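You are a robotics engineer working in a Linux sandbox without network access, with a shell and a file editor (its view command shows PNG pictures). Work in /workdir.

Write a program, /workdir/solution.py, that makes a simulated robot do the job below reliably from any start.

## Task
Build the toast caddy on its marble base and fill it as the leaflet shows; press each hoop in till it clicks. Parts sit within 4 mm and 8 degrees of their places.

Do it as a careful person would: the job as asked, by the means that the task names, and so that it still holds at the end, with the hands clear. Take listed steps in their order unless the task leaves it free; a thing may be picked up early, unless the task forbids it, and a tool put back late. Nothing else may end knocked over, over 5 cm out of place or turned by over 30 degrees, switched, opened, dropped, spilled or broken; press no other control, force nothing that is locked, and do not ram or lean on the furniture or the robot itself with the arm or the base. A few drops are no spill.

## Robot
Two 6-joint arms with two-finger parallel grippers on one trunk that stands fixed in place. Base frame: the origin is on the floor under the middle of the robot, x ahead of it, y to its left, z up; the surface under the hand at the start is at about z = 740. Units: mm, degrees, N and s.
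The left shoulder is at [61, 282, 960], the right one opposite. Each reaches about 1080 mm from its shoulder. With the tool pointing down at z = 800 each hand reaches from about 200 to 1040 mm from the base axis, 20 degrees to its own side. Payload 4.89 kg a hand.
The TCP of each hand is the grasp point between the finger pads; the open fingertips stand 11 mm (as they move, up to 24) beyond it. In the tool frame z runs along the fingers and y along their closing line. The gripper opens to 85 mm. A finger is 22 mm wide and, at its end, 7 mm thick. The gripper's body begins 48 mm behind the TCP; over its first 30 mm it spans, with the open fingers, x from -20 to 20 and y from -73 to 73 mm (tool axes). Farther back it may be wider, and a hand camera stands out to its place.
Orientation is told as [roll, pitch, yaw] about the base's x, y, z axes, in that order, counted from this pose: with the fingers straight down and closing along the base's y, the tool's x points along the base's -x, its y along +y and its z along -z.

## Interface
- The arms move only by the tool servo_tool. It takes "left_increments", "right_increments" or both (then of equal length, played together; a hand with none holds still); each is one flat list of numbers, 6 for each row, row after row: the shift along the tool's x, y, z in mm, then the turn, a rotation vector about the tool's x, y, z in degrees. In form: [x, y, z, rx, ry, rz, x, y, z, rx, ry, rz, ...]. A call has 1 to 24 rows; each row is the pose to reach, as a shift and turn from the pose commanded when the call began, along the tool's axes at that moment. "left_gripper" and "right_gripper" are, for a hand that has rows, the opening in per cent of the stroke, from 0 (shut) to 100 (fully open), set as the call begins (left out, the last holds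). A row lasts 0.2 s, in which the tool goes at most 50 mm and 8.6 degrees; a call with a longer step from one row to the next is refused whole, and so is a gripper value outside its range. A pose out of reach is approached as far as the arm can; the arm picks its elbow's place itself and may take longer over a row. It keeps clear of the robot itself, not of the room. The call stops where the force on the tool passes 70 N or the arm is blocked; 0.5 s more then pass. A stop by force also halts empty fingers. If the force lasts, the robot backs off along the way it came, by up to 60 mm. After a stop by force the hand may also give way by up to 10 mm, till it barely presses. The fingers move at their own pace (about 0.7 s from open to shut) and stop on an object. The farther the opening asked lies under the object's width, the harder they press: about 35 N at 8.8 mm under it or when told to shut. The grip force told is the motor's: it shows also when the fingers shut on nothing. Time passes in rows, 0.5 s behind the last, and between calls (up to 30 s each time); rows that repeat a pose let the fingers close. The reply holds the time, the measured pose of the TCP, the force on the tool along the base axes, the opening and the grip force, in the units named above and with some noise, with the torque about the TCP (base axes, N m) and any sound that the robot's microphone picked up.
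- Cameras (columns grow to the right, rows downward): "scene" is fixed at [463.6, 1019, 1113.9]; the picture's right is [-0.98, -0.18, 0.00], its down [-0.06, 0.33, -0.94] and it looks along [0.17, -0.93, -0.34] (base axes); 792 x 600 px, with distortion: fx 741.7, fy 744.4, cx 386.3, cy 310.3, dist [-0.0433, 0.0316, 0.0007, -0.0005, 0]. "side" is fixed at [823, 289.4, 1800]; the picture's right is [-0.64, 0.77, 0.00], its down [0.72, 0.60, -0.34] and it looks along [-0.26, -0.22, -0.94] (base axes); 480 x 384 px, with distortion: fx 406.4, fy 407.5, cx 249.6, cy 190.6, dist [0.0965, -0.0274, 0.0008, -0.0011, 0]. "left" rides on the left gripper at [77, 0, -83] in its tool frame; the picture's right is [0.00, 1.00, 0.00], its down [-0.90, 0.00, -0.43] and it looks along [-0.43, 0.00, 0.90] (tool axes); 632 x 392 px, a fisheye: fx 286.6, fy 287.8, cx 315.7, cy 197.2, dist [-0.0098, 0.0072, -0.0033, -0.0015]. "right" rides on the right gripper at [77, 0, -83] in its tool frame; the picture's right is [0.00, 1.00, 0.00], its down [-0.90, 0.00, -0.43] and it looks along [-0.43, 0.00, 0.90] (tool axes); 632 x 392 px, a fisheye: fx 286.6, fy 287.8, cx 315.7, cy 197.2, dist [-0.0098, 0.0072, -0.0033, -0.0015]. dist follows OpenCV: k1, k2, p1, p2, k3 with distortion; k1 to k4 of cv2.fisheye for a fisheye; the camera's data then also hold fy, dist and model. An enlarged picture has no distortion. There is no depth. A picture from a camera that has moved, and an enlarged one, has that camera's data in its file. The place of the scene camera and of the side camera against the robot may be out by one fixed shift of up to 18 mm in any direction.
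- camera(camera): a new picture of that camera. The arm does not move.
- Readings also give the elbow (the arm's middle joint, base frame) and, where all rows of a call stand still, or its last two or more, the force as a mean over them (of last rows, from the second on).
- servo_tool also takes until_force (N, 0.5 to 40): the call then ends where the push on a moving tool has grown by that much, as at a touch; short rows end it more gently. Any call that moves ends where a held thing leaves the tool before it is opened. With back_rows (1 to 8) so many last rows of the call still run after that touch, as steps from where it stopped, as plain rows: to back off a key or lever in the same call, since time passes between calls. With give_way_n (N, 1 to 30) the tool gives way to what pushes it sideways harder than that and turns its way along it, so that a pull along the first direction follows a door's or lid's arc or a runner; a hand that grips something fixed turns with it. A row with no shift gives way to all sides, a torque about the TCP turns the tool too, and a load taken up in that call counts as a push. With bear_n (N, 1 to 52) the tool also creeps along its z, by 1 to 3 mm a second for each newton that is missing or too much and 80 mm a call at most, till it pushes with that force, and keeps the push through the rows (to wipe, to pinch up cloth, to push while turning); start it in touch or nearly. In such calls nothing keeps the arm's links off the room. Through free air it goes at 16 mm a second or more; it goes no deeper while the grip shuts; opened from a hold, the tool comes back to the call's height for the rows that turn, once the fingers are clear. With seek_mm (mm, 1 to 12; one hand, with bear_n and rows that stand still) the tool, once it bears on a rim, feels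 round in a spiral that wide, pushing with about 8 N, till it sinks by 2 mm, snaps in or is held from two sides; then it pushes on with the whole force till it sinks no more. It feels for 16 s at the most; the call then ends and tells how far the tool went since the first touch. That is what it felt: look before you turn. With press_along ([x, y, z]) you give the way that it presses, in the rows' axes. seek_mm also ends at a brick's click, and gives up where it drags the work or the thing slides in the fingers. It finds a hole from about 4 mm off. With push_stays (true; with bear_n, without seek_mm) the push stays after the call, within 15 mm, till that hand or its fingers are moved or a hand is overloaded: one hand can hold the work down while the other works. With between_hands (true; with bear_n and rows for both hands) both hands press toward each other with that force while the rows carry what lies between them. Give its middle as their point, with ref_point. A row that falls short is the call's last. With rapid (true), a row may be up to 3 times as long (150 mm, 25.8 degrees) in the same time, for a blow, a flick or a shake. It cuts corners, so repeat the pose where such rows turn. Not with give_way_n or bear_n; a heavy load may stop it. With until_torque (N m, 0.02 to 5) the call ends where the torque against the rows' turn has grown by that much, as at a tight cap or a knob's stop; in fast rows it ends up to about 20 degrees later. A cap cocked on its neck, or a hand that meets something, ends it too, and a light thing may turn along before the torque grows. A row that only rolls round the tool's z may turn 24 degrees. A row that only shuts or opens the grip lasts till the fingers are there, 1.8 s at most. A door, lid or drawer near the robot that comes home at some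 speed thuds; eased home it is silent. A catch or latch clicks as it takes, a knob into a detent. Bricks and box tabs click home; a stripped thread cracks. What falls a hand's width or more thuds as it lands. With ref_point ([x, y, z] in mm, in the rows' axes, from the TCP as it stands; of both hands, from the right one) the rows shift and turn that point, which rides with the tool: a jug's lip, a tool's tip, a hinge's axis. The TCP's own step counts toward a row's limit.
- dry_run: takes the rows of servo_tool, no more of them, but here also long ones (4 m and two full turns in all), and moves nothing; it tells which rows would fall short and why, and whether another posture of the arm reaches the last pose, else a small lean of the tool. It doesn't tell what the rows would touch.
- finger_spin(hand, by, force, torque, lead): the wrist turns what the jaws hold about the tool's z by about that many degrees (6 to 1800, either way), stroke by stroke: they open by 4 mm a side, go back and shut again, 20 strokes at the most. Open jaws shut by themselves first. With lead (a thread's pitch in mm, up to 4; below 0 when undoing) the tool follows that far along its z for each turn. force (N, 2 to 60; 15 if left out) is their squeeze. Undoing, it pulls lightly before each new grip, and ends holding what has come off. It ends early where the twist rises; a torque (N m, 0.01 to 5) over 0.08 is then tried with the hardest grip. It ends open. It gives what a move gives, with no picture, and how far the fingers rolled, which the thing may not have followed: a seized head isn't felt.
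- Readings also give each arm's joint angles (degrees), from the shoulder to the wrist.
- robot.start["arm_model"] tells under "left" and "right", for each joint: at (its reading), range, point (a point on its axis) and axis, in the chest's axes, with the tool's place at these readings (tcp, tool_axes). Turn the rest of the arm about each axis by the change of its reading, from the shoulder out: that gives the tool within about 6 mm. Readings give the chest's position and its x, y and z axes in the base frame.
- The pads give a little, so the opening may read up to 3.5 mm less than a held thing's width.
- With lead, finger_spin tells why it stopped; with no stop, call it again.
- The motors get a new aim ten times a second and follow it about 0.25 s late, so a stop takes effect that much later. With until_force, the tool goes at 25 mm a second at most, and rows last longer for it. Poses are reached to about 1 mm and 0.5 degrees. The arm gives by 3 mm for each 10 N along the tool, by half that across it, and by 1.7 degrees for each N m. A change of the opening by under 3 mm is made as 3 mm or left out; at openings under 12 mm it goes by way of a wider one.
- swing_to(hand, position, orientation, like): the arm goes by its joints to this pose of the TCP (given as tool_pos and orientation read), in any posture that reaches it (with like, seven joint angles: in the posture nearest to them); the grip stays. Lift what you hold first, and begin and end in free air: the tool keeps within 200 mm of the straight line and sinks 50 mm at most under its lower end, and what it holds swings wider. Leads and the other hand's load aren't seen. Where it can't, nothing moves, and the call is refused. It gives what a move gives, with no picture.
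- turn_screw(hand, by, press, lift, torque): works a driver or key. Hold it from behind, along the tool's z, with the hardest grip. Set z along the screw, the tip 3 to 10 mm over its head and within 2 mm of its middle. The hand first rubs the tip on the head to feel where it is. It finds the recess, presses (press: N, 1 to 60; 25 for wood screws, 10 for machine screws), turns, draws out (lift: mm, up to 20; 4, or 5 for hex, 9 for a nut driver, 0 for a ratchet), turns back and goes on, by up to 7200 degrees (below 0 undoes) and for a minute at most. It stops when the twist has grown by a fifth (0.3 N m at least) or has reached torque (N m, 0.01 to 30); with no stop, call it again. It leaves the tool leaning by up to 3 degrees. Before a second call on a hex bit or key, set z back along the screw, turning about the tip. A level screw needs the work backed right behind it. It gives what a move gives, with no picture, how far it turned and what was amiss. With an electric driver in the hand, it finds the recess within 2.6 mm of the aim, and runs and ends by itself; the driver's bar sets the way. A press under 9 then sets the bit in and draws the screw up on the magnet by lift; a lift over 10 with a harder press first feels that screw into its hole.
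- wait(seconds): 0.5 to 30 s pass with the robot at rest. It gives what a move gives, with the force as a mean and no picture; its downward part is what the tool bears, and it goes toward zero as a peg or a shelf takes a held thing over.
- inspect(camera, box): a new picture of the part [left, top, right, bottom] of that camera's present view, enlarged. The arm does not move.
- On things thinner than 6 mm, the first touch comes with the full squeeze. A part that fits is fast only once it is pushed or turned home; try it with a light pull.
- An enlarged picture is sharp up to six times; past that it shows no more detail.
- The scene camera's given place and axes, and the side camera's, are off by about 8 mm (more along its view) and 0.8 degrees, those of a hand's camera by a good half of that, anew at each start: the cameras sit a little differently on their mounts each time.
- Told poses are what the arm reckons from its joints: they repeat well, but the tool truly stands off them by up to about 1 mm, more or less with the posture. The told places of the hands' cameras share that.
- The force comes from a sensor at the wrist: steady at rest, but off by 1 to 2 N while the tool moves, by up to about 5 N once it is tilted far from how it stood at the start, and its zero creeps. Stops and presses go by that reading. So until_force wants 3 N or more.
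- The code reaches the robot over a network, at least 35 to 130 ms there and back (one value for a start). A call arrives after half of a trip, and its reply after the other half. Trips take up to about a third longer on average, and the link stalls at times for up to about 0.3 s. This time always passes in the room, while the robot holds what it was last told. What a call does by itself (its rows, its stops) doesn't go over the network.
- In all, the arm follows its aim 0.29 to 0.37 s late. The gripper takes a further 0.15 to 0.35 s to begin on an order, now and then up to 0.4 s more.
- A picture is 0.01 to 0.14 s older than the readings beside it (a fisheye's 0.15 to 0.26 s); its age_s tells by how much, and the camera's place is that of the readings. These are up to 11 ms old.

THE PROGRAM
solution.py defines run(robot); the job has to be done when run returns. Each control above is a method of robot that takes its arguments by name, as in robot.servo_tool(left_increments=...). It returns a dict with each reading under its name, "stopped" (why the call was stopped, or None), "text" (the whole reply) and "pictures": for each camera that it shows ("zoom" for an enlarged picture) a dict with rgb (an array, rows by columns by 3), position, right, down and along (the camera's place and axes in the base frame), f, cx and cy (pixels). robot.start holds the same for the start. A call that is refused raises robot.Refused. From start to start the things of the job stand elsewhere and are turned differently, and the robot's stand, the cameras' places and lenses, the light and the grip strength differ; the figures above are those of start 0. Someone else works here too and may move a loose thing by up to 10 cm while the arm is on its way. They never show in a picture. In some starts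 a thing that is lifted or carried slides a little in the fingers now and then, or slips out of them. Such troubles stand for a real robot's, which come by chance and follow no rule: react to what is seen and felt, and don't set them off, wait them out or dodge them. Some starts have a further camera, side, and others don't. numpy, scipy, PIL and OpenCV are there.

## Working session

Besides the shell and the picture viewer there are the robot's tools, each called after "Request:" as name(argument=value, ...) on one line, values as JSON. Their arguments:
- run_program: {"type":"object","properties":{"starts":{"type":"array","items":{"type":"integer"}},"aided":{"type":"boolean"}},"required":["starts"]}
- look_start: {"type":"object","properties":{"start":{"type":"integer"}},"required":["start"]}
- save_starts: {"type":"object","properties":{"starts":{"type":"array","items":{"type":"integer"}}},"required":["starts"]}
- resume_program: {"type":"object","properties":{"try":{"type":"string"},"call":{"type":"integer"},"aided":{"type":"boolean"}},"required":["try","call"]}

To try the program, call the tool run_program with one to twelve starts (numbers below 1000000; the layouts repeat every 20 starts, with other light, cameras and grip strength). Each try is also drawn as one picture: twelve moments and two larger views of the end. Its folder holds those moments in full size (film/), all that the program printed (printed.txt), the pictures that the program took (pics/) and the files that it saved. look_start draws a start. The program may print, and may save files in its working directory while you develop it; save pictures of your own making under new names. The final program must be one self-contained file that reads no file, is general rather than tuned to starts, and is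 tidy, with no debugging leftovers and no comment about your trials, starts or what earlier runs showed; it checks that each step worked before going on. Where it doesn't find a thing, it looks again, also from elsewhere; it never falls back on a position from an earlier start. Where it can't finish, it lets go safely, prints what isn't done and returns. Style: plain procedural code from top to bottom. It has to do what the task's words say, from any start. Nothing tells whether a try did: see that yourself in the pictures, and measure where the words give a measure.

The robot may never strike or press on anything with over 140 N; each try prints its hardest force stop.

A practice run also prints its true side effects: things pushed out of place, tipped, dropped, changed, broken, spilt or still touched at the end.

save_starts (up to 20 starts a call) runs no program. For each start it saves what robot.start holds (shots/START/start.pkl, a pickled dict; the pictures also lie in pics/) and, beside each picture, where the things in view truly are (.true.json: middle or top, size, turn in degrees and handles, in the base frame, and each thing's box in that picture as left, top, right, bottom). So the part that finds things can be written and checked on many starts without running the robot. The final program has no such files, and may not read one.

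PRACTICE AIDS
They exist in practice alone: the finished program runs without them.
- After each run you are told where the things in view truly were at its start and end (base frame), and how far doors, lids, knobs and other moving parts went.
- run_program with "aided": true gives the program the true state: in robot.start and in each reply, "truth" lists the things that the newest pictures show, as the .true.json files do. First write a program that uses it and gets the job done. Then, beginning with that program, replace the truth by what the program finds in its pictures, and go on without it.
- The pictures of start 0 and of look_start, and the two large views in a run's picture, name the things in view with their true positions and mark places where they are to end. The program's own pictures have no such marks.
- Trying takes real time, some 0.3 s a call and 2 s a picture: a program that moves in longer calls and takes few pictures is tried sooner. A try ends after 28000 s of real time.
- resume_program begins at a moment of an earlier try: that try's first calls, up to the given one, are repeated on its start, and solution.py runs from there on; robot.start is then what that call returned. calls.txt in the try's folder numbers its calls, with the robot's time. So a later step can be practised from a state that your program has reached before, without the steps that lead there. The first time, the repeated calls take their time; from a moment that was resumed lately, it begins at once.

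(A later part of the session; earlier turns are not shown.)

Request:
run_program(starts=[6,7,8,10,11,12], aided=true)

```text
start 6: the program ran to its end; ended at 209 s after 125 calls; force stops 0; side effects: caddy toast3 broken; caddy toast4 broken; picture: runs/005_start6/film.png
truly, at the start (base frame, mm): marble caddy base middle [644.0, -2.0, 751.0], turned 7.0 degrees; red jam pot middle [697.0, 245.0, 772.0], turned 61.0 degrees; blue butter pot middle [705.0, 413.0, 772.0], turned 85.0 degrees; toast triangle middle [596.0, -202.0, 788.0], turned 4.0 degrees; toast triangle middle [601.0, -267.0, 788.0], turned 4.0 degrees; toast triangle middle [606.0, -333.0, 788.0], turned 4.0 degrees; toast triangle middle [612.0, -399.0, 788.0], turned 4.0 degrees; copper hoop middle [584.0, 385.0, 783.0], turned 0.0 degrees; copper hoop middle [584.0, 335.0, 783.0], turned 0.0 degrees; copper hoop middle [584.0, 285.0, 783.0], turned 0.0 degrees; copper hoop middle [584.0, 235.0, 783.0], turned 0.0 degrees; copper hoop middle [584.0, 185.0, 783.0], turned 0.0 degrees; blue cooling board middle [623.0, -299.0, 759.0], turned -86.0 degrees; black parts board middle [644.0, 285.0, 752.0], turned -90.0 degrees; napkin middle [627.0, -570.0, 763.0], its own corners [[633.0, -585.0, 741.0], [690.0, -651.0, 745.0], [702.0, -579.0, 771.0], [507.0, -483.0, 743.0]], 23% lying open; leaflet middle [896.0, -10.0, 873.0], turned -90.0 degrees
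truly, at the end (base frame, mm): marble caddy base middle [644.0, -1.0, 751.0], turned 7.0 degrees; red jam pot middle [654.0, -83.0, 768.0], turned 61.0 degrees; blue butter pot middle [709.0, 404.0, 772.0], turned 87.0 degrees; toast triangle middle [639.0, 34.0, 800.0], turned 7.0 degrees; toast triangle middle [642.0, 11.0, 800.0], turned 7.0 degrees; toast triangle middle [646.0, -14.0, 800.0], turned 7.0 degrees; toast triangle middle [648.0, -37.0, 800.0], turned 7.0 degrees; copper hoop middle [638.0, 47.0, 779.0], turned 7.0 degrees; copper hoop middle [641.0, 23.0, 781.0], turned 7.0 degrees; copper hoop middle [644.0, -1.0, 779.0], turned 7.0 degrees; copper hoop middle [647.0, -25.0, 781.0], turned 6.0 degrees; copper hoop middle [649.0, -49.0, 779.0], turned 7.0 degrees; leaflet middle [896.0, -10.0, 873.0], turned -90.0 degrees; blue cooling board middle [623.0, -299.0, 759.0], turned -86.0 degrees; black parts board middle [644.0, 285.0, 752.0], turned -90.0 degrees
0 tilt 0 w 11.1 0.6 F [0.4, -0.3, 0.2] err [ 0.1 -1.5  0.7] [0.2, 0.0]
   held 173.2 toast [ 7.4  0.4 52.6] yaw 0 tilt 0 w 11.1 1.1 F [-0.1, -0.6, 0.3] err [-0.1 -0.5  0.6] [0.2, 0.0]
   ! 175.0 stopped in row 1 (right hand): the force on the tool changed by as much as was asked; the commanded pose now lies on the row's line, as far along as the tool got []
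   held 175.0 toast [ 7.1  0.1 46.9] yaw 0 tilt 0 w 11.1 0.6 F [0.1, -0.3, -0.7] err [0. 0. 0.] [0.2, 0.1]
[([639.0, 34.0, 800.0], 0), ([642.0, 11.0, 800.0], 0), ([606.0, -333.0, 788.0], 0), ([612.0, -399.0, 788.0], 0)] [649.48539094  11.76363922 762.        ]
TOAST 2 [ 612.98294835 -332.51170468  788.        ]
   held 182.8 toast [ 7.   0.2 42.8] yaw 0 tilt 0 w 4.4 26.0 F [0.1, -0.2, 0.7] err [-0.3 -0.2  0.8] [-0.1, -0.4]
   held 184.2 toast [ 6.9  0.4 42.3] yaw 0 tilt 0 w 4.0 26.1 F [-0.2, 0.0, -0.3] err [-0.4 -0.4  1.3] [-0.1, -0.4]
   held 186.9 toast [ 7.3 -0.2 43.1] yaw 0 tilt 0 w 4.0 26.5 F [0.0, -0.3, 0.1] err [-0.4  0.1  0.1] [0.0, -0.3]
   held 188.3 toast [ 6.5  0.3 42.5] yaw 0 tilt 0 w 4.0 26.1 F [0.3, -0.4, 0.5] err [-0.1 -0.4  0.5] [-0.1, -0.3]
   ! 190.3 stopped in row 1 (right hand): the force on the tool changed by as much as was asked; the commanded pose now lies on the row's line, as far along as the tool got []
   held 190.3 toast [ 7.   0.1 49.3] yaw 0 tilt 1 w 4.0 26.3 F [0.0, -0.1, 1.0] err [0. 0. 0.] [0.0, -0.4]
[([639.0, 34.0, 800.0], 0), ([642.0, 11.0, 800.0], 0), ([646.0, -14.0, 800.0], 0), ([612.0, -399.0, 788.0], 0)] [652.41025518 -12.05746842 762.        ]
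TOAST 3 [ 618.98294835 -398.51170468  788.        ]
   held 198.8 toast [ 8.2  0.2 52.5] yaw 0 tilt 0 w 4.4 26.1 F [0.3, 0.4, 0.5] err [0.4 0.  0.5] [-0.2, 0.2]
   held 200.2 toast [ 8.   0.3 53.4] yaw 0 tilt 0 w 4.4 26.5 F [-0.2, -0.4, -0.3] err [ 0.2 -0.1  1.4] [-0.2, 0.2]
   held 203.1 toast [ 7.5  0.  57. ] yaw 0 tilt 0 w 4.0 26.3 F [0.2, -0.5, 0.2] err [0.1 0.1 0. ] [-0.3, 0.0]
   held 204.5 toast [ 8.4  0.2 57.1] yaw 0 tilt 0 w 4.0 26.4 F [0.4, 0.2, 0.3] err [-0.1 -0.   0.1] [-0.3, -0.1]
   ! 206.1 stopped in row 1 (right hand): the force on the tool changed by as much as was asked; the commanded pose now lies on the row's line, as far along as the tool got []
   held 206.1 toast [ 7.6  0.  56.3] yaw 0 tilt 0 w 4.0 26.2 F [-0.1, 0.0, 1.5] err [0. 0. 0.] [-0.3, -0.1]
[([639.0, 34.0, 800.0], 0), ([642.0, 11.0, 800.0], 0), ([646.0, -14.0, 800.0], 0), ([648.0, -37.0, 800.0], 0)] [655.33511942 -35.87857606 762.        ]

start 7: the program ran to its end; ended at 207 s after 125 calls; force stops 0; side effects: caddy toast3 broken; caddy toast4 broken; picture: runs/005_start7/film.png
truly, at the start (base frame, mm): marble caddy base middle [675.0, 37.0, 751.0], turned 8.0 degrees; red jam pot middle [720.0, 389.0, 772.0], turned 104.0 degrees; blue butter pot middle [600.0, 519.0, 762.0], turned -23.0 degrees; toast triangle middle [675.0, -156.0, 788.0], turned 0.0 degrees; toast triangle middle [675.0, -222.0, 788.0], turned 0.0 degrees; toast triangle middle [675.0, -288.0, 788.0], turned 0.0 degrees; toast triangle middle [675.0, -354.0, 788.0], turned 0.0 degrees; copper hoop middle [634.0, 435.0, 783.0], turned 0.0 degrees; copper hoop middle [634.0, 385.0, 783.0], turned 0.0 degrees; copper hoop middle [634.0, 335.0, 783.0], turned 0.0 degrees; copper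 hoop middle [634.0, 285.0, 783.0], turned 0.0 degrees; copper hoop middle [634.0, 235.0, 783.0], turned 0.0 degrees; black parts board middle [694.0, 335.0, 752.0], turned -90.0 degrees; blue cooling board middle [694.0, -255.0, 759.0], turned -90.0 degrees; napkin middle [676.0, -520.0, 763.0], its own corners [[683.0, -535.0, 741.0], [739.0, -601.0, 745.0], [752.0, -529.0, 771.0], [557.0, -433.0, 743.0]], 23% lying open
truly, at the end (base frame, mm): marble caddy base middle [675.0, 37.0, 751.0], turned 8.0 degrees; red jam pot middle [688.0, -46.0, 768.0], turned 104.0 degrees; blue butter pot middle [663.0, 119.0, 768.0], turned -22.0 degrees; toast triangle middle [670.0, 73.0, 800.0], turned 8.0 degrees; toast triangle middle [673.0, 49.0, 800.0], turned 8.0 degrees; toast triangle middle [677.0, 25.0, 800.0], turned 8.0 degrees; toast triangle middle [679.0, 2.0, 800.0], turned 8.0 degrees; copper hoop middle [668.0, 85.0, 781.0], turned 9.0 degrees; copper hoop middle [672.0, 61.0, 779.0], turned 8.0 degrees; copper hoop middle [675.0, 38.0, 781.0], turned 9.0 degrees; copper hoop middle [679.0, 14.0, 779.0], turned 8.0 degrees; copper hoop middle [682.0, -10.0, 781.0], turned 8.0 degrees; leaflet middle [958.0, 23.0, 873.0], turned -87.0 degrees; blue cooling board middle [694.0, -255.0, 759.0], turned -90.0 degrees; black parts board middle [694.0, 335.0, 752.0], turned -90.0 degrees
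-0.2, -0.2]
   held 169.6 toast [ 6.5 -0.1 52.2] yaw 0 tilt 0 w 11.2 1.2 F [-0.1, -0.8, -0.3] err [-0.8  0.2  0.2] [-0.1, 0.1]
   held 171.0 toast [ 7.   0.2 53. ] yaw 0 tilt 0 w 11.2 0.8 F [0.6, -0.4, 0.3] err [-0.3 -0.1  0. ] [0.0, 0.1]
   ! 173.1 stopped in row 1 (right hand): the force on the tool changed by as much as was asked; the commanded pose now lies on the row's line, as far along as the tool got []
   held 173.1 toast [ 7.3  0.2 40.5] yaw 0 tilt 0 w 11.2 0.9 F [0.4, -0.5, -0.4] err [0. 0. 0.] [0.0, 0.1]
[([670.0, 73.0, 800.0], 0), ([673.0, 49.0, 800.0], 0), ([675.0, -288.0, 788.0], 0), ([675.0, -354.0, 788.0], 0)] [680.26179927  49.85742853 762.        ]
TOAST 2 [ 682. -288.  788.]
   held 181.4 toast [ 6.1 -0.2 42.7] yaw 0 tilt 0 w 4.3 29.4 F [-0.3, -0.5, 0.6] err [-0.9  0.3  0.7] [-0.1, 0.0]
   held 182.7 toast [ 5.6 -0.1 42.6] yaw 0 tilt 0 w 4.3 29.4 F [0.1, 0.0, -1.3] err [-1.3  0.2  0.6] [-0.1, 0.1]
   held 185.1 toast [ 5.7 -0.3 43.3] yaw 0 tilt 1 w 4.3 29.7 F [0.5, -1.1, -0.5] err [-1.3  1.   0.3] [-0.1, -0.4]
   held 186.5 toast [ 6.  -0.2 43.4] yaw 0 tilt 1 w 4.3 29.4 F [-0.1, -0.5, -0.1] err [-1.   0.   0.4] [-0.1, -0.4]
   ! 188.7 stopped in row 1 (right hand): the force on the tool changed by as much as was asked; the commanded pose now lies on the row's line, as far along as the tool got []
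   held 188.7 toast [ 6.2 -0.1 43. ] yaw 0 tilt 0 w 4.3 29.4 F [0.4, -0.2, 1.5] err [0. 0. 0.] [-0.1, -0.4]
[([670.0, 73.0, 800.0], 0), ([673.0, 48.0, 800.0], 0), ([677.0, 25.0, 800.0], 0), ([675.0, -354.0, 788.0], 0)] [683.60195369  26.09099488 762.        ]
TOAST 3 [ 682. -354.  788.]
   held 197.1 toast [ 7.3 -0.1 52.8] yaw 0 tilt 0 w 4.3 29.0 F [0.1, -0.2, 1.8] err [0.6 0.3 0.8] [-0.2, 0.3]
   held 198.5 toast [ 6.9 -0.1 53.2] yaw 1 tilt 0 w 4.3 29.5 F [0.4, -0.3, -0.6] err [0.2 0.3 0.2] [-0.2, 0.3]
   held 201.2 toast [ 7.  -0.1 52.9] yaw 0 tilt 0 w 4.3 29.7 F [0.0, 0.1, -0.9] err [ 0.2  0.8 -0.1] [0.0, 0.2]
   held 202.6 toast [ 7.3 -0.1 53. ] yaw 0 tilt 0 w 4.3 29.3 F [0.6, -1.5, -0.5] err [0.4 0.8 0. ] [0.0, 0.1]
   ! 204.3 stopped in row 1 (right hand): the force on the tool changed by as much as was asked; the commanded pose now lies on the row's line, as far along as the tool got []
   held 204.3 toast [ 7.6 -0.1 52.9] yaw 0 tilt 0 w 4.3 29.2 F [0.3, -0.5, 0.7] err [0. 0. 0.] [0.0, 0.1]
[([670.0, 73.0, 800.0], 0), ([673.0, 49.0, 800.0], 0), ([677.0, 25.0, 800.0], 0), ([679.0, 2.0, 800.0], 0)] [686.94210812   2.32456123 762.        ]

start 8: the program ran to its end; ended at 204 s after 134 calls; force stops 1, the hardest at 145 N; side effects: caddy toast3 broken; caddy toast4 broken; picture: runs/005_start8/film.png
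truly, at the start (base frame, mm): marble caddy base middle [578.0, 147.0, 751.0], turned -8.0 degrees; red jam pot middle [465.0, 259.0, 762.0], turned -28.0 degrees; blue butter pot middle [463.0, 535.0, 772.0], turned 177.0 degrees; toast triangle middle [560.0, -59.0, 788.0], turned 0.0 degrees; toast triangle middle [560.0, -125.0, 788.0], turned 0.0 degrees; toast triangle middle [559.0, -191.0, 788.0], turned 0.0 degrees; toast triangle middle [559.0, -257.0, 788.0], turned 0.0 degrees; copper hoop middle [534.0, 535.0, 783.0], turned 0.0 degrees; copper hoop middle [534.0, 485.0, 783.0], turned 0.0 degrees; copper hoop middle [534.0, 435.0, 783.0], turned 0.0 degrees; copper hoop middle [534.0, 385.0, 783.0], turned 0.0 degrees; copper hoop middle [534.0, 335.0, 783.0], turned 0.0 degrees; black parts board middle [594.0, 435.0, 752.0], turned -90.0 degrees; blue cooling board middle [579.0, -158.0, 759.0], turned -90.0 degrees; leaflet middle [856.0, 137.0, 873.0], turned -91.0 degrees; napkin middle [576.0, -420.0, 763.0], its own corners [[583.0, -435.0, 741.0], [639.0, -501.0, 745.0], [652.0, -429.0, 771.0], [457.0, -333.0, 743.0]], 23% lying open
truly, at the end (base frame, mm): marble caddy base middle [578.0, 147.0, 751.0], turned -8.0 degrees; red jam pot middle [441.0, 250.0, 762.0], turned -81.0 degrees; blue butter pot middle [588.0, 229.0, 768.0], turned 177.0 degrees; toast triangle middle [583.0, 183.0, 800.0], turned -8.0 degrees; toast triangle middle [580.0, 159.0, 800.0], turned -8.0 degrees; toast triangle middle [575.0, 135.0, 800.0], turned -8.0 degrees; toast triangle middle [573.0, 111.0, 800.0], turned -8.0 degrees; copper hoop middle [584.0, 194.0, 779.0], turned -8.0 degrees; copper hoop middle [581.0, 171.0, 779.0], turned -8.0 degrees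; copper hoop middle [578.0, 147.0, 779.0], turned -8.0 degrees; copper hoop middle [574.0, 123.0, 779.0], turned -8.0 degrees; copper hoop middle [571.0, 99.0, 779.0], turned -8.0 degrees; black parts board middle [594.0, 435.0, 752.0], turned -90.0 degrees; leaflet middle [856.0, 137.0, 873.0], turned -91.0 degrees; blue cooling board middle [579.0, -158.0, 759.0], turned -90.0 degrees
 7.2 -0.  43. ] yaw 0 tilt 0 w 3.8 36.5 F [1.4, 1.1, -1.4] err [1.2 0.2 1. ] [-0.2, 0.0]
   ! 184.1 None [('stops so far', '1, the hardest at 145 N')]
   held 184.1 toast [ 7.1 -0.1 43.3] yaw 0 tilt 0 w 3.8 36.3 F [-0.5, 0.1, -1.0] err [-0.5  1.1  1.3] [0.0, -0.4]
   ! 185.3 None [('stops so far', '1, the hardest at 145 N')]
   held 185.3 toast [ 7.3  0.5 43.3] yaw 0 tilt 0 w 3.8 35.9 F [0.6, -0.2, -2.0] err [-0.4  0.5  0.4] [0.0, -0.4]
   ! 187.4 stopped in row 1 (right hand): the force on the tool changed by as much as was asked; the commanded pose now lies on the row's line, as far along as the tool got [('stops so far', '1, the hardest at 145 N')]
   held 187.4 toast [ 8.2  0.4 43.1] yaw 0 tilt 0 w 3.8 36.1 F [-0.1, 0.9, 0.9] err [0. 0. 0.] [0.0, -0.3]
   ! 188.5 None [('stops so far', '1, the hardest at 145 N')]
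   ! 189.7 None [('stops so far', '1, the hardest at 145 N')]
[([583.0, 183.0, 800.0], 0), ([580.0, 158.0, 800.0], 1), ([575.0, 135.0, 800.0], 0), ([559.0, -257.0, 788.0], 0)] [583.26179927 134.14257147 762.        ]
TOAST 3 [ 566. -257.  788.]
   ! 192.5 None [('stops so far', '1, the hardest at 145 N')]
   ! 193.8 None [('stops so far', '1, the hardest at 145 N')]
   ! 195.2 None [('stops so far', '1, the hardest at 145 N')]
   held 195.2 toast [ 6.7  0.3 52.4] yaw 0 tilt 1 w 4.5 36.3 F [-0.3, 0.0, -0.5] err [ 0.2 -0.2  0.3] [-0.1, 0.5]
   ! 196.5 None [('stops so far', '1, the hardest at 145 N')]
   held 196.5 toast [ 6.8  0.6 52.1] yaw 0 tilt 1 w 4.5 36.1 F [0.5, 0.4, -1.4] err [ 0.1 -0.5  0.1] [-0.1, 0.3]
   ! 199.1 None [('stops so far', '1, the hardest at 145 N')]
   held 199.1 toast [ 7.3  0.6 52.4] yaw 0 tilt 1 w 4.5 36.2 F [0.3, 0.3, -1.7] err [0.4 0.  0.4] [-0.1, 0.2]
   ! 200.4 None [('stops so far', '1, the hardest at 145 N')]
   held 200.4 toast [ 6.9  0.2 52.7] yaw 0 tilt 1 w 4.5 36.0 F [0.5, 0.2, -0.3] err [ 0.1 -0.5 -0.3] [-0.1, 0.2]
   ! 202.1 stopped in row 1 (right hand): the force on the tool changed by as much as was asked; the commanded pose now lies on the row's line, as far along as the tool got [('stops so far', '1, the hardest at 145 N')]
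   held 202.1 toast [ 7.1 -0.4 52.1] yaw 0 tilt 0 w 4.5 36.1 F [0.5, 0.2, -0.4] err [0. 0. 0.] [-0.1, 0.2]
   ! 203.3 None [('stops so far', '1, the hardest at 145 N')]
   ! 204.4 None [('stops so far', '1, the hardest at 145 N')]
[([583.0, 183.0, 800.0], 0), ([580.0, 159.0, 800.0], 0), ([575.0, 135.0, 800.0], 0), ([573.0, 111.0, 800.0], 0)] [579.92164485 110.37613782 762.        ]

start 10: the program ran to its end; ended at 212 s after 134 calls; force stops 0; side effects: caddy toast3 broken; caddy toast4 broken; picture: runs/005_start10/film.png
truly, at the start (base frame, mm): marble caddy base middle [718.0, 133.0, 751.0], turned -6.0 degrees; red jam pot middle [607.0, 172.0, 762.0], turned -102.0 degrees; blue butter pot middle [866.0, 533.0, 772.0], turned -25.0 degrees; toast triangle middle [725.0, -56.0, 788.0], turned 0.0 degrees; toast triangle middle [725.0, -122.0, 788.0], turned 0.0 degrees; toast triangle middle [725.0, -188.0, 788.0], turned 0.0 degrees; toast triangle middle [725.0, -254.0, 788.0], turned 0.0 degrees; copper hoop middle [667.0, 532.0, 783.0], turned 3.0 degrees; copper hoop middle [670.0, 482.0, 783.0], turned 3.0 degrees; copper hoop middle [673.0, 433.0, 783.0], turned 3.0 degrees; copper hoop middle [676.0, 383.0, 783.0], turned 3.0 degrees; copper hoop middle [679.0, 333.0, 783.0], turned 3.0 degrees; black parts board middle [733.0, 436.0, 752.0], turned -87.0 degrees; blue cooling board middle [744.0, -155.0, 759.0], turned -90.0 degrees; napkin middle [726.0, -420.0, 763.0], its own corners [[733.0, -435.0, 741.0], [789.0, -501.0, 745.0], [802.0, -429.0, 771.0], [607.0, -333.0, 743.0]], 23% lying open
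truly, at the end (base frame, mm): marble caddy base middle [718.0, 133.0, 751.0], turned -6.0 degrees; red jam pot middle [709.0, 51.0, 768.0], turned -102.0 degrees; blue butter pot middle [726.0, 217.0, 768.0], turned -25.0 degrees; toast triangle middle [722.0, 169.0, 800.0], turned -6.0 degrees; toast triangle middle [720.0, 144.0, 800.0], turned -6.0 degrees; toast triangle middle [717.0, 121.0, 800.0], turned -6.0 degrees; toast triangle middle [715.0, 97.0, 800.0], turned -6.0 degrees; copper hoop middle [667.0, 532.0, 783.0], turned 3.0 degrees; copper hoop middle [722.0, 181.0, 779.0], turned -6.0 degrees; copper hoop middle [720.0, 157.0, 779.0], turned -6.0 degrees; copper hoop middle [715.0, 109.0, 779.0], turned -6.0 degrees; copper hoop middle [713.0, 85.0, 779.0], turned -6.0 degrees; leaflet middle [998.0, 167.0, 873.0], turned -90.0 degrees; blue cooling board middle [744.0, -155.0, 759.0], turned -90.0 degrees; black parts board middle [733.0, 436.0, 752.0], turned -87.0 degrees
6.0 toast [ 5.9 -0.2 51.2] yaw 0 tilt 0 w 10.9 1.3 F [0.1, -0.8, -0.1] err [-0.3 -0.5  0.2] [-0.1, 0.0]
   held 177.3 toast [ 6.  -0.3 51.2] yaw 0 tilt 0 w 10.9 1.5 F [0.3, -1.0, -0.2] err [-0.2 -0.5  0.2] [0.0, 0.0]
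   ! 179.4 stopped in row 1 (right hand): the force on the tool changed by as much as was asked; the commanded pose now lies on the row's line, as far along as the tool got []
   held 179.4 toast [ 6.1 -0.4 40.6] yaw 0 tilt 0 w 10.9 0.9 F [-0.4, -1.4, -1.0] err [0. 0. 0.] [0.0, 0.0]
[([722.0, 169.0, 800.0], 0), ([720.0, 144.0, 800.0], 0), ([725.0, -188.0, 788.0], 0), ([725.0, -254.0, 788.0], 0)] [726.21599483 144.2025635  762.        ]
TOAST 2 [ 732. -188.  788.]
   held 187.4 toast [ 6.4  0.2 42. ] yaw 0 tilt 0 w 4.3 28.0 F [-0.1, -0.3, -0.3] err [-0.6 -0.3  0. ] [0.2, 0.0]
   held 188.7 toast [ 6.2  0.3 42.2] yaw 0 tilt 0 w 4.3 27.8 F [-0.2, -1.1, -0.9] err [-0.7 -0.4  0.2] [0.2, 0.1]
   held 191.1 toast [ 6.4  0.4 41.9] yaw 0 tilt 0 w 4.3 27.5 F [-0.4, 0.3, -0.1] err [-0.3  0.7  0.9] [-0.1, 0.1]
   held 192.5 toast [ 6.4 -0.  41.2] yaw 0 tilt 0 w 4.3 26.7 F [-0.2, -0.3, -0.4] err [-0.2 -0.   0.2] [0.1, 0.2]
   ! 194.6 stopped in row 1 (right hand): the force on the tool changed by as much as was asked; the commanded pose now lies on the row's line, as far along as the tool got []
   held 194.6 toast [ 6.3 -0.3 41.9] yaw 0 tilt 0 w 4.3 27.5 F [-0.4, -0.8, 0.2] err [0. 0. 0.] [0.1, 0.1]
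[([722.0, 169.0, 800.0], 0), ([720.0, 145.0, 800.0], 1), ([717.0, 121.0, 800.0], 0), ([725.0, -254.0, 788.0], 0)] [723.70731171 120.33403801 762.        ]
TOAST 3 [ 732. -254.  788.]
   held 202.8 toast [ 6.5  0.1 52. ] yaw 0 tilt 0 w 4.3 27.7 F [-0.8, -1.2, -0.1] err [-0.5 -0.1  0. ] [0.0, 0.0]
   held 204.2 toast [ 6.1  0.3 51.8] yaw 0 tilt 0 w 4.3 27.6 F [-0.3, -1.0, -0.5] err [-0.9 -0.3 -0.2] [0.0, 0.0]
   held 206.7 toast [ 6.9  0.4 51.9] yaw 0 tilt 1 w 4.3 27.0 F [-0.3, -1.2, -0.5] err [-0.5  0.2 -0.1] [0.2, -0.1]
   held 208.0 toast [ 5.9 -0.3 52.2] yaw 0 tilt 1 w 4.3 27.2 F [0.3, -0.8, 0.0] err [-0.4  0.   0.2] [0.2, -0.1]
   ! 209.8 stopped in row 1 (right hand): the force on the tool changed by as much as was asked; the commanded pose now lies on the row's line, as far along as the tool got []
   held 209.8 toast [ 6.4  0.4 51.8] yaw 0 tilt 0 w 4.3 27.1 F [-0.3, -1.2, 1.2] err [0. 0. 0.] [0.3, -0.2]
[([722.0, 169.0, 800.0], 0), ([720.0, 144.0, 800.0], 0), ([717.0, 121.0, 800.0], 0), ([715.0, 97.0, 800.0], 0)] [721.19862859  96.46551252 762.        ]

start 11: the program ran to its end; ended at 203 s after 127 calls; force stops 0; side effects: caddy toast3 broken; caddy toast4 broken; picture: runs/005_start11/film.png
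truly, at the start (base frame, mm): marble caddy base middle [694.0, 59.0, 751.0], turned 15.0 degrees; red jam pot middle [555.0, 106.0, 762.0], turned -89.0 degrees; blue butter pot middle [775.0, 452.0, 772.0], turned -146.0 degrees; toast triangle middle [657.0, -143.0, 788.0], turned -2.0 degrees; toast triangle middle [654.0, -209.0, 788.0], turned -2.0 degrees; toast triangle middle [651.0, -275.0, 788.0], turned -2.0 degrees; toast triangle middle [649.0, -341.0, 788.0], turned -2.0 degrees; copper hoop middle [625.0, 458.0, 783.0], turned -1.0 degrees; copper hoop middle [624.0, 408.0, 783.0], turned -1.0 degrees; copper hoop middle [623.0, 358.0, 783.0], turned -1.0 degrees; copper hoop middle [621.0, 308.0, 783.0], turned -1.0 degrees; copper hoop middle [620.0, 258.0, 783.0], turned -1.0 degrees; black parts board middle [683.0, 357.0, 752.0], turned -91.0 degrees; blue cooling board middle [672.0, -243.0, 759.0], turned -92.0 degrees; napkin middle [676.0, -520.0, 763.0], its own corners [[683.0, -535.0, 741.0], [739.0, -601.0, 745.0], [752.0, -529.0, 771.0], [557.0, -433.0, 743.0]], 23% lying open; leaflet middle [954.0, 15.0, 873.0], turned -90.0 degrees
truly, at the end (base frame, mm): marble caddy base middle [694.0, 59.0, 751.0], turned 15.0 degrees; red jam pot middle [715.0, -21.0, 768.0], turned -89.0 degrees; blue butter pot middle [673.0, 139.0, 768.0], turned -146.0 degrees; toast triangle middle [684.0, 94.0, 800.0], turned 15.0 degrees; toast triangle middle [689.0, 70.0, 800.0], turned 15.0 degrees; toast triangle middle [697.0, 47.0, 800.0], turned 15.0 degrees; toast triangle middle [704.0, 24.0, 800.0], turned 15.0 degrees; copper hoop middle [682.0, 105.0, 779.0], turned 15.0 degrees; copper hoop middle [688.0, 82.0, 781.0], turned 14.0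 degrees; copper hoop middle [694.0, 59.0, 779.0], turned 15.0 degrees; copper hoop middle [700.0, 36.0, 779.0], turned 15.0 degrees; copper hoop middle [707.0, 13.0, 779.0], turned 15.0 degrees; leaflet middle [954.0, 15.0, 873.0], turned -90.0 degrees; black parts board middle [683.0, 357.0, 752.0], turned -91.0 degrees; blue cooling board middle [672.0, -243.0, 759.0], turned -92.0 degrees
] yaw 0 tilt 0 w 9.2 6.1 F [-0.1, 0.0, -0.6] err [-0.2 -0.1 -0.1] [-0.4, 0.1]
   held 169.4 toast [ 8.8 -0.  53.1] yaw 0 tilt 0 w 9.2 6.3 F [-0.1, 0.1, -0.1] err [-0.2  0.2  0.1] [-0.3, 0.1]
   ! 171.1 stopped in row 1 (right hand): the force on the tool changed by as much as was asked; the commanded pose now lies on the row's line, as far along as the tool got []
   held 171.1 toast [ 8.9  0.1 52.2] yaw 0 tilt 0 w 9.2 6.4 F [0.2, 0.2, -0.2] err [0. 0. 0.] [-0.3, 0.1]
[([684.0, 94.0, 800.0], 0), ([689.0, 70.0, 800.0], 0), ([651.0, -275.0, 788.0], 0), ([649.0, -341.0, 788.0], 0)] [697.65565224  72.40284323 762.        ]
TOAST 2 [ 657.99573579 -275.24429648  788.        ]
   held 178.6 toast [ 8.2  0.1 40.8] yaw 0 tilt 0 w 4.0 28.1 F [0.1, 0.2, 0.1] err [ 1.4 -0.3 -1.2] [0.2, 0.3]
   held 179.8 toast [ 7.8  0.7 41.2] yaw 0 tilt 0 w 4.0 27.3 F [-0.2, 0.1, -0.9] err [ 2.  -0.9 -0.8] [0.2, 0.3]
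   held 182.3 toast [ 8.4  0.2 41.3] yaw 0 tilt 0 w 4.0 27.0 F [0.4, -0.1, -0.3] err [ 0.2 -0.2  0.3] [0.1, -0.1]
   held 183.6 toast [ 8.3  0.2 41.3] yaw 0 tilt 0 w 4.0 27.3 F [0.0, 0.1, 0.1] err [ 0.  -0.3  0.3] [0.1, -0.2]
   ! 185.8 stopped in row 1 (right hand): the force on the tool changed by as much as was asked; the commanded pose now lies on the row's line, as far along as the tool got []
   held 185.8 toast [ 8.1 -0.1 40.8] yaw 0 tilt 0 w 4.0 26.5 F [-0.2, -0.2, 0.9] err [0. 0. 0.] [0.1, -0.1]
[([684.0, 94.0, 800.0], 0), ([689.0, 70.0, 800.0], 0), ([697.0, 47.0, 800.0], 0), ([649.0, -341.0, 788.0], 0)] [703.86730933  49.2206234  762.        ]
TOAST 3 [ 655.99573579 -341.24429648  788.        ]
   held 193.9 toast [ 5.9 -0.1 51.5] yaw 0 tilt 0 w 4.4 27.4 F [-0.1, 0.7, -0.3] err [-0.9 -0.1 -0.5] [0.2, 0.2]
   held 195.2 toast [ 6.3 -0.2 51.6] yaw 0 tilt 0 w 4.4 27.5 F [0.0, 0.2, -1.5] err [-1.4  0.  -0.4] [0.2, 0.3]
   held 197.9 toast [ 6.7  0.2 51.8] yaw 0 tilt 0 w 4.4 27.2 F [0.3, -0.1, -0.8] err [-0.6  0.3 -0.2] [0.2, -0.1]
   held 199.1 toast [ 6.8  0.8 51.9] yaw 0 tilt 0 w 4.4 27.5 F [0.3, 0.0, 0.0] err [-0.4 -0.2 -0.1] [0.2, -0.1]
   ! 200.9 stopped in row 1 (right hand): the force on the tool changed by as much as was asked; the commanded pose now lies on the row's line, as far along as the tool got []
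   held 200.9 toast [ 6.3 -0.6 51.3] yaw 0 tilt 0 w 4.4 27.8 F [0.0, 0.1, 0.1] err [0. 0. 0.] [0.2, -0.1]
[([684.0, 94.0, 800.0], 0), ([689.0, 70.0, 800.0], 0), ([697.0, 47.0, 800.0], 0), ([704.0, 24.0, 800.0], 0)] [710.07896641  26.03840357 762.        ]

start 12: the program ran to its end; ended at 199 s after 124 calls; force stops 0; side effects: caddy toast3 broken; caddy toast4 broken; picture: runs/005_start12/film.png
truly, at the start (base frame, mm): marble caddy base middle [569.0, -71.0, 751.0], turned 5.0 degrees; red jam pot middle [631.0, 96.0, 772.0], turned -161.0 degrees; blue butter pot middle [451.0, 26.0, 762.0], turned 129.0 degrees; toast triangle middle [575.0, -256.0, 788.0], turned 0.0 degrees; toast triangle middle [575.0, -322.0, 788.0], turned 0.0 degrees; toast triangle middle [575.0, -388.0, 788.0], turned 0.0 degrees; toast triangle middle [575.0, -454.0, 788.0], turned 0.0 degrees; copper hoop middle [534.0, 335.0, 783.0], turned 0.0 degrees; copper hoop middle [534.0, 285.0, 783.0], turned 0.0 degrees; copper hoop middle [534.0, 235.0, 783.0], turned 0.0 degrees; copper hoop middle [534.0, 185.0, 783.0], turned 0.0 degrees; copper hoop middle [534.0, 135.0, 783.0], turned 0.0 degrees; blue cooling board middle [594.0, -355.0, 759.0], turned -90.0 degrees; napkin middle [576.0, -620.0, 763.0], its own corners [[583.0, -635.0, 741.0], [639.0, -701.0, 745.0], [652.0, -629.0, 771.0], [457.0, -533.0, 743.0]], 23% lying open; black parts board middle [594.0, 235.0, 752.0], turned -90.0 degrees; leaflet middle [858.0, -46.0, 873.0], turned -92.0 degrees
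truly, at the end (base frame, mm): marble caddy base middle [569.0, -71.0, 751.0], turned 5.0 degrees; red jam pot middle [576.0, -153.0, 768.0], turned -161.0 degrees; blue butter pot middle [561.0, 12.0, 768.0], turned 129.0 degrees; toast triangle middle [566.0, -35.0, 800.0], turned 5.0 degrees; toast triangle middle [567.0, -58.0, 800.0], turned 5.0 degrees; toast triangle middle [570.0, -83.0, 800.0], turned 5.0 degrees; toast triangle middle [570.0, -106.0, 800.0], turned 5.0 degrees; copper hoop middle [565.0, -23.0, 779.0], turned 5.0 degrees; copper hoop middle [567.0, -47.0, 781.0], turned 6.0 degrees; copper hoop middle [569.0, -71.0, 781.0], turned 5.0 degrees; copper hoop middle [571.0, -95.0, 779.0], turned 5.0 degrees; copper hoop middle [574.0, -119.0, 779.0], turned 5.0 degrees; leaflet middle [858.0, -46.0, 873.0], turned -92.0 degrees; blue cooling board middle [594.0, -355.0, 759.0], turned -90.0 degrees; black parts board middle [594.0, 235.0, 752.0], turned -90.0 degrees
 [ 7.6 -0.1 51.4] yaw 0 tilt 0 w 10.9 1.2 F [-0.4, -0.6, 0.5] err [-0.2  0.1 -0.6] [0.1, 0.1]
   held 163.2 toast [ 7.7  0.  50.8] yaw 0 tilt 1 w 10.9 1.5 F [-0.1, -0.7, 0.4] err [-0.1 -0.2 -0.2] [0.3, 0.1]
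   ! 165.0 stopped in row 1 (right hand): the force on the tool changed by as much as was asked; the commanded pose now lies on the row's line, as far along as the tool got []
   held 165.0 toast [ 7.7 -0.3 45.2] yaw 0 tilt 1 w 10.6 1.2 F [0.0, -0.4, -0.7] err [0. 0. 0.] [0.3, 0.1]
[([566.0, -35.0, 800.0], 0), ([567.0, -58.0, 800.0], 0), ([575.0, -388.0, 788.0], 0), ([575.0, -454.0, 788.0], 0)] [574.92749397 -58.43557342 762.        ]
TOAST 2 [ 582. -388.  788.]
   held 172.9 toast [ 7.1  0.  43.7] yaw 0 tilt 0 w 4.0 37.0 F [0.1, -0.4, 0.8] err [ 0.1 -0.8  1.7] [-0.3, 0.0]
   held 174.2 toast [ 7.3 -0.3 43.7] yaw 0 tilt 0 w 4.0 37.5 F [-0.8, -0.2, -0.5] err [ 0.3 -0.5  1.7] [-0.3, 0.0]
   held 176.5 toast [ 6.6 -0.2 43.2] yaw 0 tilt 0 w 4.0 37.6 F [-0.9, -0.2, -0.1] err [-0.4  0.1  0.2] [-0.1, 0.1]
   held 178.0 toast [ 6.8  0.4 43.7] yaw 0 tilt 0 w 4.0 36.9 F [-0.6, -0.2, 0.4] err [-0.1 -0.4  0.7] [-0.1, 0.1]
   ! 180.1 stopped in row 1 (right hand): the force on the tool changed by as much as was asked; the commanded pose now lies on the row's line, as far along as the tool got []
   held 180.1 toast [ 6.8  0.4 43.2] yaw 0 tilt 0 w 4.0 36.9 F [-0.6, -0.9, 0.5] err [0. 0. 0.] [-0.1, 0.1]
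[([566.0, -35.0, 800.0], 0), ([567.0, -58.0, 800.0], 0), ([570.0, -83.0, 800.0], 0), ([575.0, -454.0, 788.0], 0)] [577.0192318  -82.34424618 762.        ]
TOAST 3 [ 582. -454.  788.]
   held 188.1 toast [ 8.6  0.3 53.3] yaw 0 tilt 1 w 4.0 37.2 F [-1.2, -0.4, 0.6] err [ 1.4 -0.2  1.3] [-0.1, -0.2]
   held 189.3 toast [ 9.3  0.4 53. ] yaw 0 tilt 1 w 4.0 37.4 F [-0.4, -0.7, -0.4] err [ 1.1 -0.3  1. ] [-0.1, -0.2]
   held 192.7 toast [ 9.1  0.3 53.4] yaw 0 tilt 1 w 4.3 36.9 F [-0.8, -0.8, -0.1] err [ 0.2 -1.1  0.4] [-0.1, 0.2]
   held 195.0 toast [ 8.8  0.4 53.3] yaw 0 tilt 1 w 4.3 36.9 F [-0.9, -0.7, 0.3] err [-0.1 -0.2  0.3] [-0.1, 0.2]
   ! 196.7 stopped in row 1 (right hand): the force on the tool changed by as much as was asked; the commanded pose now lies on the row's line, as far along as the tool got []
   held 196.7 toast [ 9.1  0.1 53.4] yaw 0 tilt 0 w 4.3 36.9 F [-0.3, -1.0, 0.3] err [0. 0. 0.] [-0.1, 0.2]
[([566.0, -35.0, 800.0], 0), ([567.0, -58.0, 800.0], 0), ([570.0, -83.0, 800.0], 0), ([570.0, -106.0, 800.0], 0)] [ 579.11096963 -106.25291893  762.        ]
```

```bash
cd /workdir; f(){ sed 's/stopped in row \([0-9]*\) ([a-z]* hand): the force on the tool changed by as much as was asked; the commanded pose now lies on the row.s line, as far along as the tool got/TOUCH\1/' | grep -v "stops so far.*None" | cut -c1-200; }; grep -H MOVED runs/005*/printed.txt | cut -c6-190; echo; sed -n '/HOOP 1/,/HOOP 3/p' runs/005_start6/printed.txt | f; sed -n '/POT/,/TOAST 0/p' runs/005_start6/printed.txt | f | head -14;  sed -n '/red jam/,/TOAST 0/p' runs/005_start8/printed.txt | f | head -8; sed -n '/HOOP 2/,/HOOP 3/p' runs/005_start10/printed.txt | f
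```

```text
005_start6/printed.txt:   MOVED 106.2 blue butter pot [705.0, 413.0, 772.0] [693.0, 402.0, 772.0] 85.0 0 hand [705.5, 412.7, 796.2]
005_start8/printed.txt:   MOVED 131.4 red jam pot [465.0, 259.0, 762.0] [415.0, 251.0, 762.0] -26.0 0 hand [464.6, 258.9, 794.1]

HOOP 1 [584.0, 235.0, 783.0]
   held 30.7 hoop [-1.2  0.6 43.5] yaw 0 tilt 1 w 4.8 27.2 F [0.0, -0.1, 0.1] err [-1.1 -0.8  1.5] [0.2, 0.1]
   held 31.8 hoop [-1.5  0.1 43.5] yaw 0 tilt 1 w 4.8 26.5 F [0.0, -0.4, -0.6] err [-0.3 -0.3  1.5] [0.2, 0.2]
   held 34.1 hoop [-0.6  1.5 42.5] yaw 0 tilt 3 w 4.8 26.1 F [-0.1, 0.1, -1.1] err [-0.4 -0.8  0.5] [0.0, -0.1]
   held 35.5 hoop [-0.6  1.9 43.1] yaw 0 tilt 3 w 4.8 26.7 F [0.1, -0.3, -0.5] err [-0.3 -0.2  1.1] [0.0, -0.1]
   ! 36.8 TOUCH1 []
   held 36.8 hoop [-0.4  2.5 42.6] yaw 0 tilt 4 w 4.8 26.5 F [0.0, -0.7, 0.2] err [0. 0. 0.] [0.0, -0.1]
[([584.0, 385.0, 783.0], 0), ([584.0, 335.0, 783.0], 0), ([584.0, 285.0, 783.0], 0), ([647.0, -25.0, 781.0], 0), ([650.0, -49.0, 779.0], 0)]
HOOP 2 [584.0, 285.0, 783.0]
   held 45.0 hoop [-0.7  0.  42.5] yaw 0 tilt 1 w 4.8 26.5 F [0.2, -0.3, -0.2] err [-0.5  1.   0.5] [0.0, 0.3]
   held 46.2 hoop [-0.  -0.6 41.9] yaw 0 tilt 1 w 4.8 26.5 F [0.0, 0.0, -0.4] err [0.2 0.6 0.9] [0.0, 0.3]
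   held 48.6 hoop [-0.6 -0.5 42. ] yaw 0 tilt 1 w 4.8 26.1 F [-0.1, -0.3, -0.3] err [-0.7  0.5  0. ] [-0.1, 0.0]
   held 49.9 hoop [-0.1 -0.3 42.3] yaw 0 tilt 1 w 4.8 26.6 F [0.2, -0.1, -0.1] err [-0.1  0.4  0.3] [-0.1, 0.0]
   ! 51.8 TOUCH1 [('heard', 'snap')]
   held 51.8 hoop [-0.3  0.8 42.7] yaw 0 tilt 0 w 4.8 26.4 F [0.5, -0.5, -1.6] err [0. 0. 0.] [-0.2, 0.1]
   held 53.0 hoop [-0.2  0.8 42.7] yaw 0 tilt 0 w 4.8 26.8 F [0.1, 0.0, 2.8] err [0.  0.  1.5] [-0.2, 0.0]
   held 54.1 hoop [-0.3  0.8 42.7] yaw 0 tilt 0 w 4.8 26.5 F [-0.5, 0.3, 4.7] err [0. 0. 3.] [-0.2, 0.1]
   held 55.3 hoop [-0.2  0.8 42.6] yaw 0 tilt 0 w 4.8 26.4 F [-1.7, 1.1, 8.8] err [0.  0.  4.4] [-0.2, 0.0]
   held 56.5 hoop [-0.2  0.8 42.6] yaw 0 tilt 0 w 4.8 25.9 F [-2.2, 1.4, 10.9] err [0.  0.  5.9] [-0.2, 0.0]
   held 57.6 hoop [-0.1  0.8 42.6] yaw 0 tilt 0 w 4.8 26.6 F [-2.8, 1.7, 13.0] err [0.  0.  7.4] [-0.2, -0.1]
[([584.0, 385.0, 783.0], 0), ([584.0, 335.0, 783.0], 0), ([644.0, -1.0, 779.0], 0), ([647.0, -25.0, 781.0], 0), ([650.0, -49.0, 779.0], 0)]
HOOP 3 [584.0, 335.0, 783.0]
POT {'name': 'blue butter pot', 'centre': [705.0, 413.0, 772.0], 'size': [44.0, 44.0, 44.0], 'yaw': 85.0, 'tilt': 0, 'foot_top_z': [750.0, 794.0]}
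   MOVED 106.2 blue butter pot [705.0, 413.0, 772.0] [693.0, 402.0, 772.0] 85.0 0 hand [705.5, 412.7, 796.2]
   held 108.4 blue butter [-9.4  5.2 17.5] yaw 168 tilt 0 w 64.9 16.8 F [0.5, 0.7, 6.4] err [ 0.7 -0.3  0.5] [0.2, -0.1]
   ! 109.5 stopped in row 3 (left hand): the held thing left the tool; the commanded pose is now the measured one []
   held 109.5 blue butter [-8.5  3.5 92.3] yaw 170 tilt 0 w 35.9 2.1 F [0.4, 0.2, -0.5] err [0. 0. 0.] [-0.3, -0.4]
   held 112.1 blue butter [312.4 114.3 126.4] yaw 170 tilt 0 w 0.0 24.1 F [-0.2, -0.1, 0.0] err [-1.  -0.6 -0.1] [-0.2, -0.2]
   held 113.7 blue butter [312.  112.8  32. ] yaw 170 tilt 0 w 0.0 24.8 F [-0.1, 0.0, 0.2] err [-0.4 -0.2 -0.2] [-0.3, -0.4]
   held 115.5 blue butter [311.7 112.8   5.2] yaw 170 tilt 0 w 0.0 24.0 F [0.4, -0.1, 0.2] err [ 0.  -0.2  0. ] [-0.3, -0.4]
[{'name': 'blue butter pot', 'centre': [709.0, 404.0, 772.0], 'size': [44.0, 44.0, 44.0], 'yaw': 87.0, 'tilt': 0, 'foot_top_z': [750.0, 794.0]}] [633.8848445   81.38133059 762.        ]
POT {'name': 'red jam pot', 'centre': [697.0, 245.0, 772.0], 'size': [44.0, 44.0, 44.0], 'yaw': 61.0, 'tilt': 0, 'foot_top_z': [750.0, 794.0]}
   held 129.9 red jam [ 0.1 -0.1 17.2] yaw -36 tilt 0 w 44.1 29.3 F [0.1, 0.2, 0.1] err [-0.1  0.1  0.2] [0.0, 0.2]
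   held 131.3 red jam [-0.1  0.6 17.5] yaw -36 tilt 0 w 44.1 29.7 F [0.4, 0.1, -1.5] err [-0.4  0.   0.5] [0.0, 0.2]
   held 133.9 red jam [-0.6 -0.3 16.8] yaw -36 tilt 0 w 44.1 29.9 F [0.1, 0.0, -1.0] err [-0.3 -0.3 -0.2] [0.0, -0.1]
   held 135.4 red jam [-0.2 -0.2 16.9] yaw -36 tilt 0 w 44.1 29.7 F [0.0, 0.1, -0.9] err [-0.3  0.2 -0.1] [-0.1, 0.0]
POT {'name': 'red jam pot', 'centre': [465.0, 259.0, 762.0], 'size': [44.0, 44.0, 44.0], 'yaw': -28.0, 'tilt': 0, 'foot_top_z': [740.0, 784.0]}
   ! 131.4 stopped in row 4 (left hand): the force on the tool passed its limit at 145 N (the readings are from after the stop); the commanded pose is now the measured one [('stops so far', '1, the ha
   MOVED 131.4 red jam pot [465.0, 259.0, 762.0] [415.0, 251.0, 762.0] -26.0 0 hand [464.6, 258.9, 794.1]
   ! 133.3 None [('stops so far', '1, the hardest at 145 N')]
   held 133.3 red jam [14.5 30.2 25.8] yaw -122 tilt 63 w 0.0 32.1 F [0.6, 0.1, 0.0] err [ 0.5  0.3 -0.5] [0.3, 0.2]
   ! 134.7 None [('stops so far', '1, the hardest at 145 N')]
   held 134.7 red jam [ 11.6  21.1 138.2] yaw -163 tilt 90 w 0.0 32.1 F [0.5, 0.0, 0.1] err [-0.7 -0.1  0. ] [0.3, 0.2]
   ! 136.5 None [('stops so far', '1, the hardest at 145 N')]
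HOOP 2 [673.0, 433.0, 783.0]
   held 51.3 hoop [ 0.2  0.1 39.5] yaw 0 tilt 1 w 5.0 27.1 F [-0.2, 1.0, 0.4] err [ 0.2  0.  -2.5] [-0.1, 0.0]
   ! 52.5 stopped in row 2 (left hand): the held thing left the tool; the commanded pose is now the measured one []
   held 52.5 hoop [  0.   -1.7 115.1] yaw 0 tilt 4 w 0.0 24.8 F [0.1, 0.5, -0.7] err [0. 0. 0.] [-0.1, -0.1]
   held 55.0 hoop [  0.7 -24.  120.5] yaw 0 tilt 0 w 0.0 24.9 F [0.3, 1.3, 0.2] err [ 0.1 -0.  -0.5] [-0.1, 0.0]
   held 56.3 hoop [  1.1 -23.9  63.2] yaw 0 tilt 0 w 0.0 24.6 F [0.1, 0.5, -0.4] err [ 0.5 -0.1  0.1] [-0.2, 0.0]
   held 58.0 hoop [  1.  -24.   38.7] yaw 0 tilt 0 w 0.0 24.7 F [0.3, 1.3, -0.3] err [ 0.4 -0.1 -0.4] [-0.2, 0.0]
   held 59.1 hoop [  1.  -24.   37.6] yaw 0 tilt 0 w 0.0 25.0 F [0.0, 0.7, 0.5] err [ 0.4 -0.1  0. ] [-0.2, 0.0]
   held 60.2 hoop [  0.9 -24.   35.5] yaw 0 tilt 0 w 0.0 25.1 F [-0.1, 1.0, 0.2] err [ 0.3 -0.1 -0.6] [-0.2, 0.0]
   held 61.3 hoop [  0.9 -23.7  34.5] yaw 0 tilt 0 w 0.0 25.3 F [0.0, 0.9, 0.1] err [ 0.3 -0.4 -0.1] [-0.2, 0.0]
   held 62.5 hoop [  0.9 -23.7  32.9] yaw 0 tilt 0 w 0.0 24.9 F [-0.1, 0.7, -0.7] err [ 0.3 -0.4 -0.2] [-0.2, 0.0]
   held 63.6 hoop [  0.9 -23.9  31.8] yaw 0 tilt 0 w 0.0 25.8 F [-0.3, 1.0, -0.1] err [ 0.3 -0.2  0.2] [-0.2, 0.0]
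[([667.0, 532.0, 783.0], 0), ([670.0, 482.0, 783.0], 0), ([673.0, 431.0, 783.0], 4), ([715.0, 109.0, 779.0], 0), ([713.0, 85.0, 779.0], 0)]
HOOP 3 [673.0, 431.0, 783.0]
```

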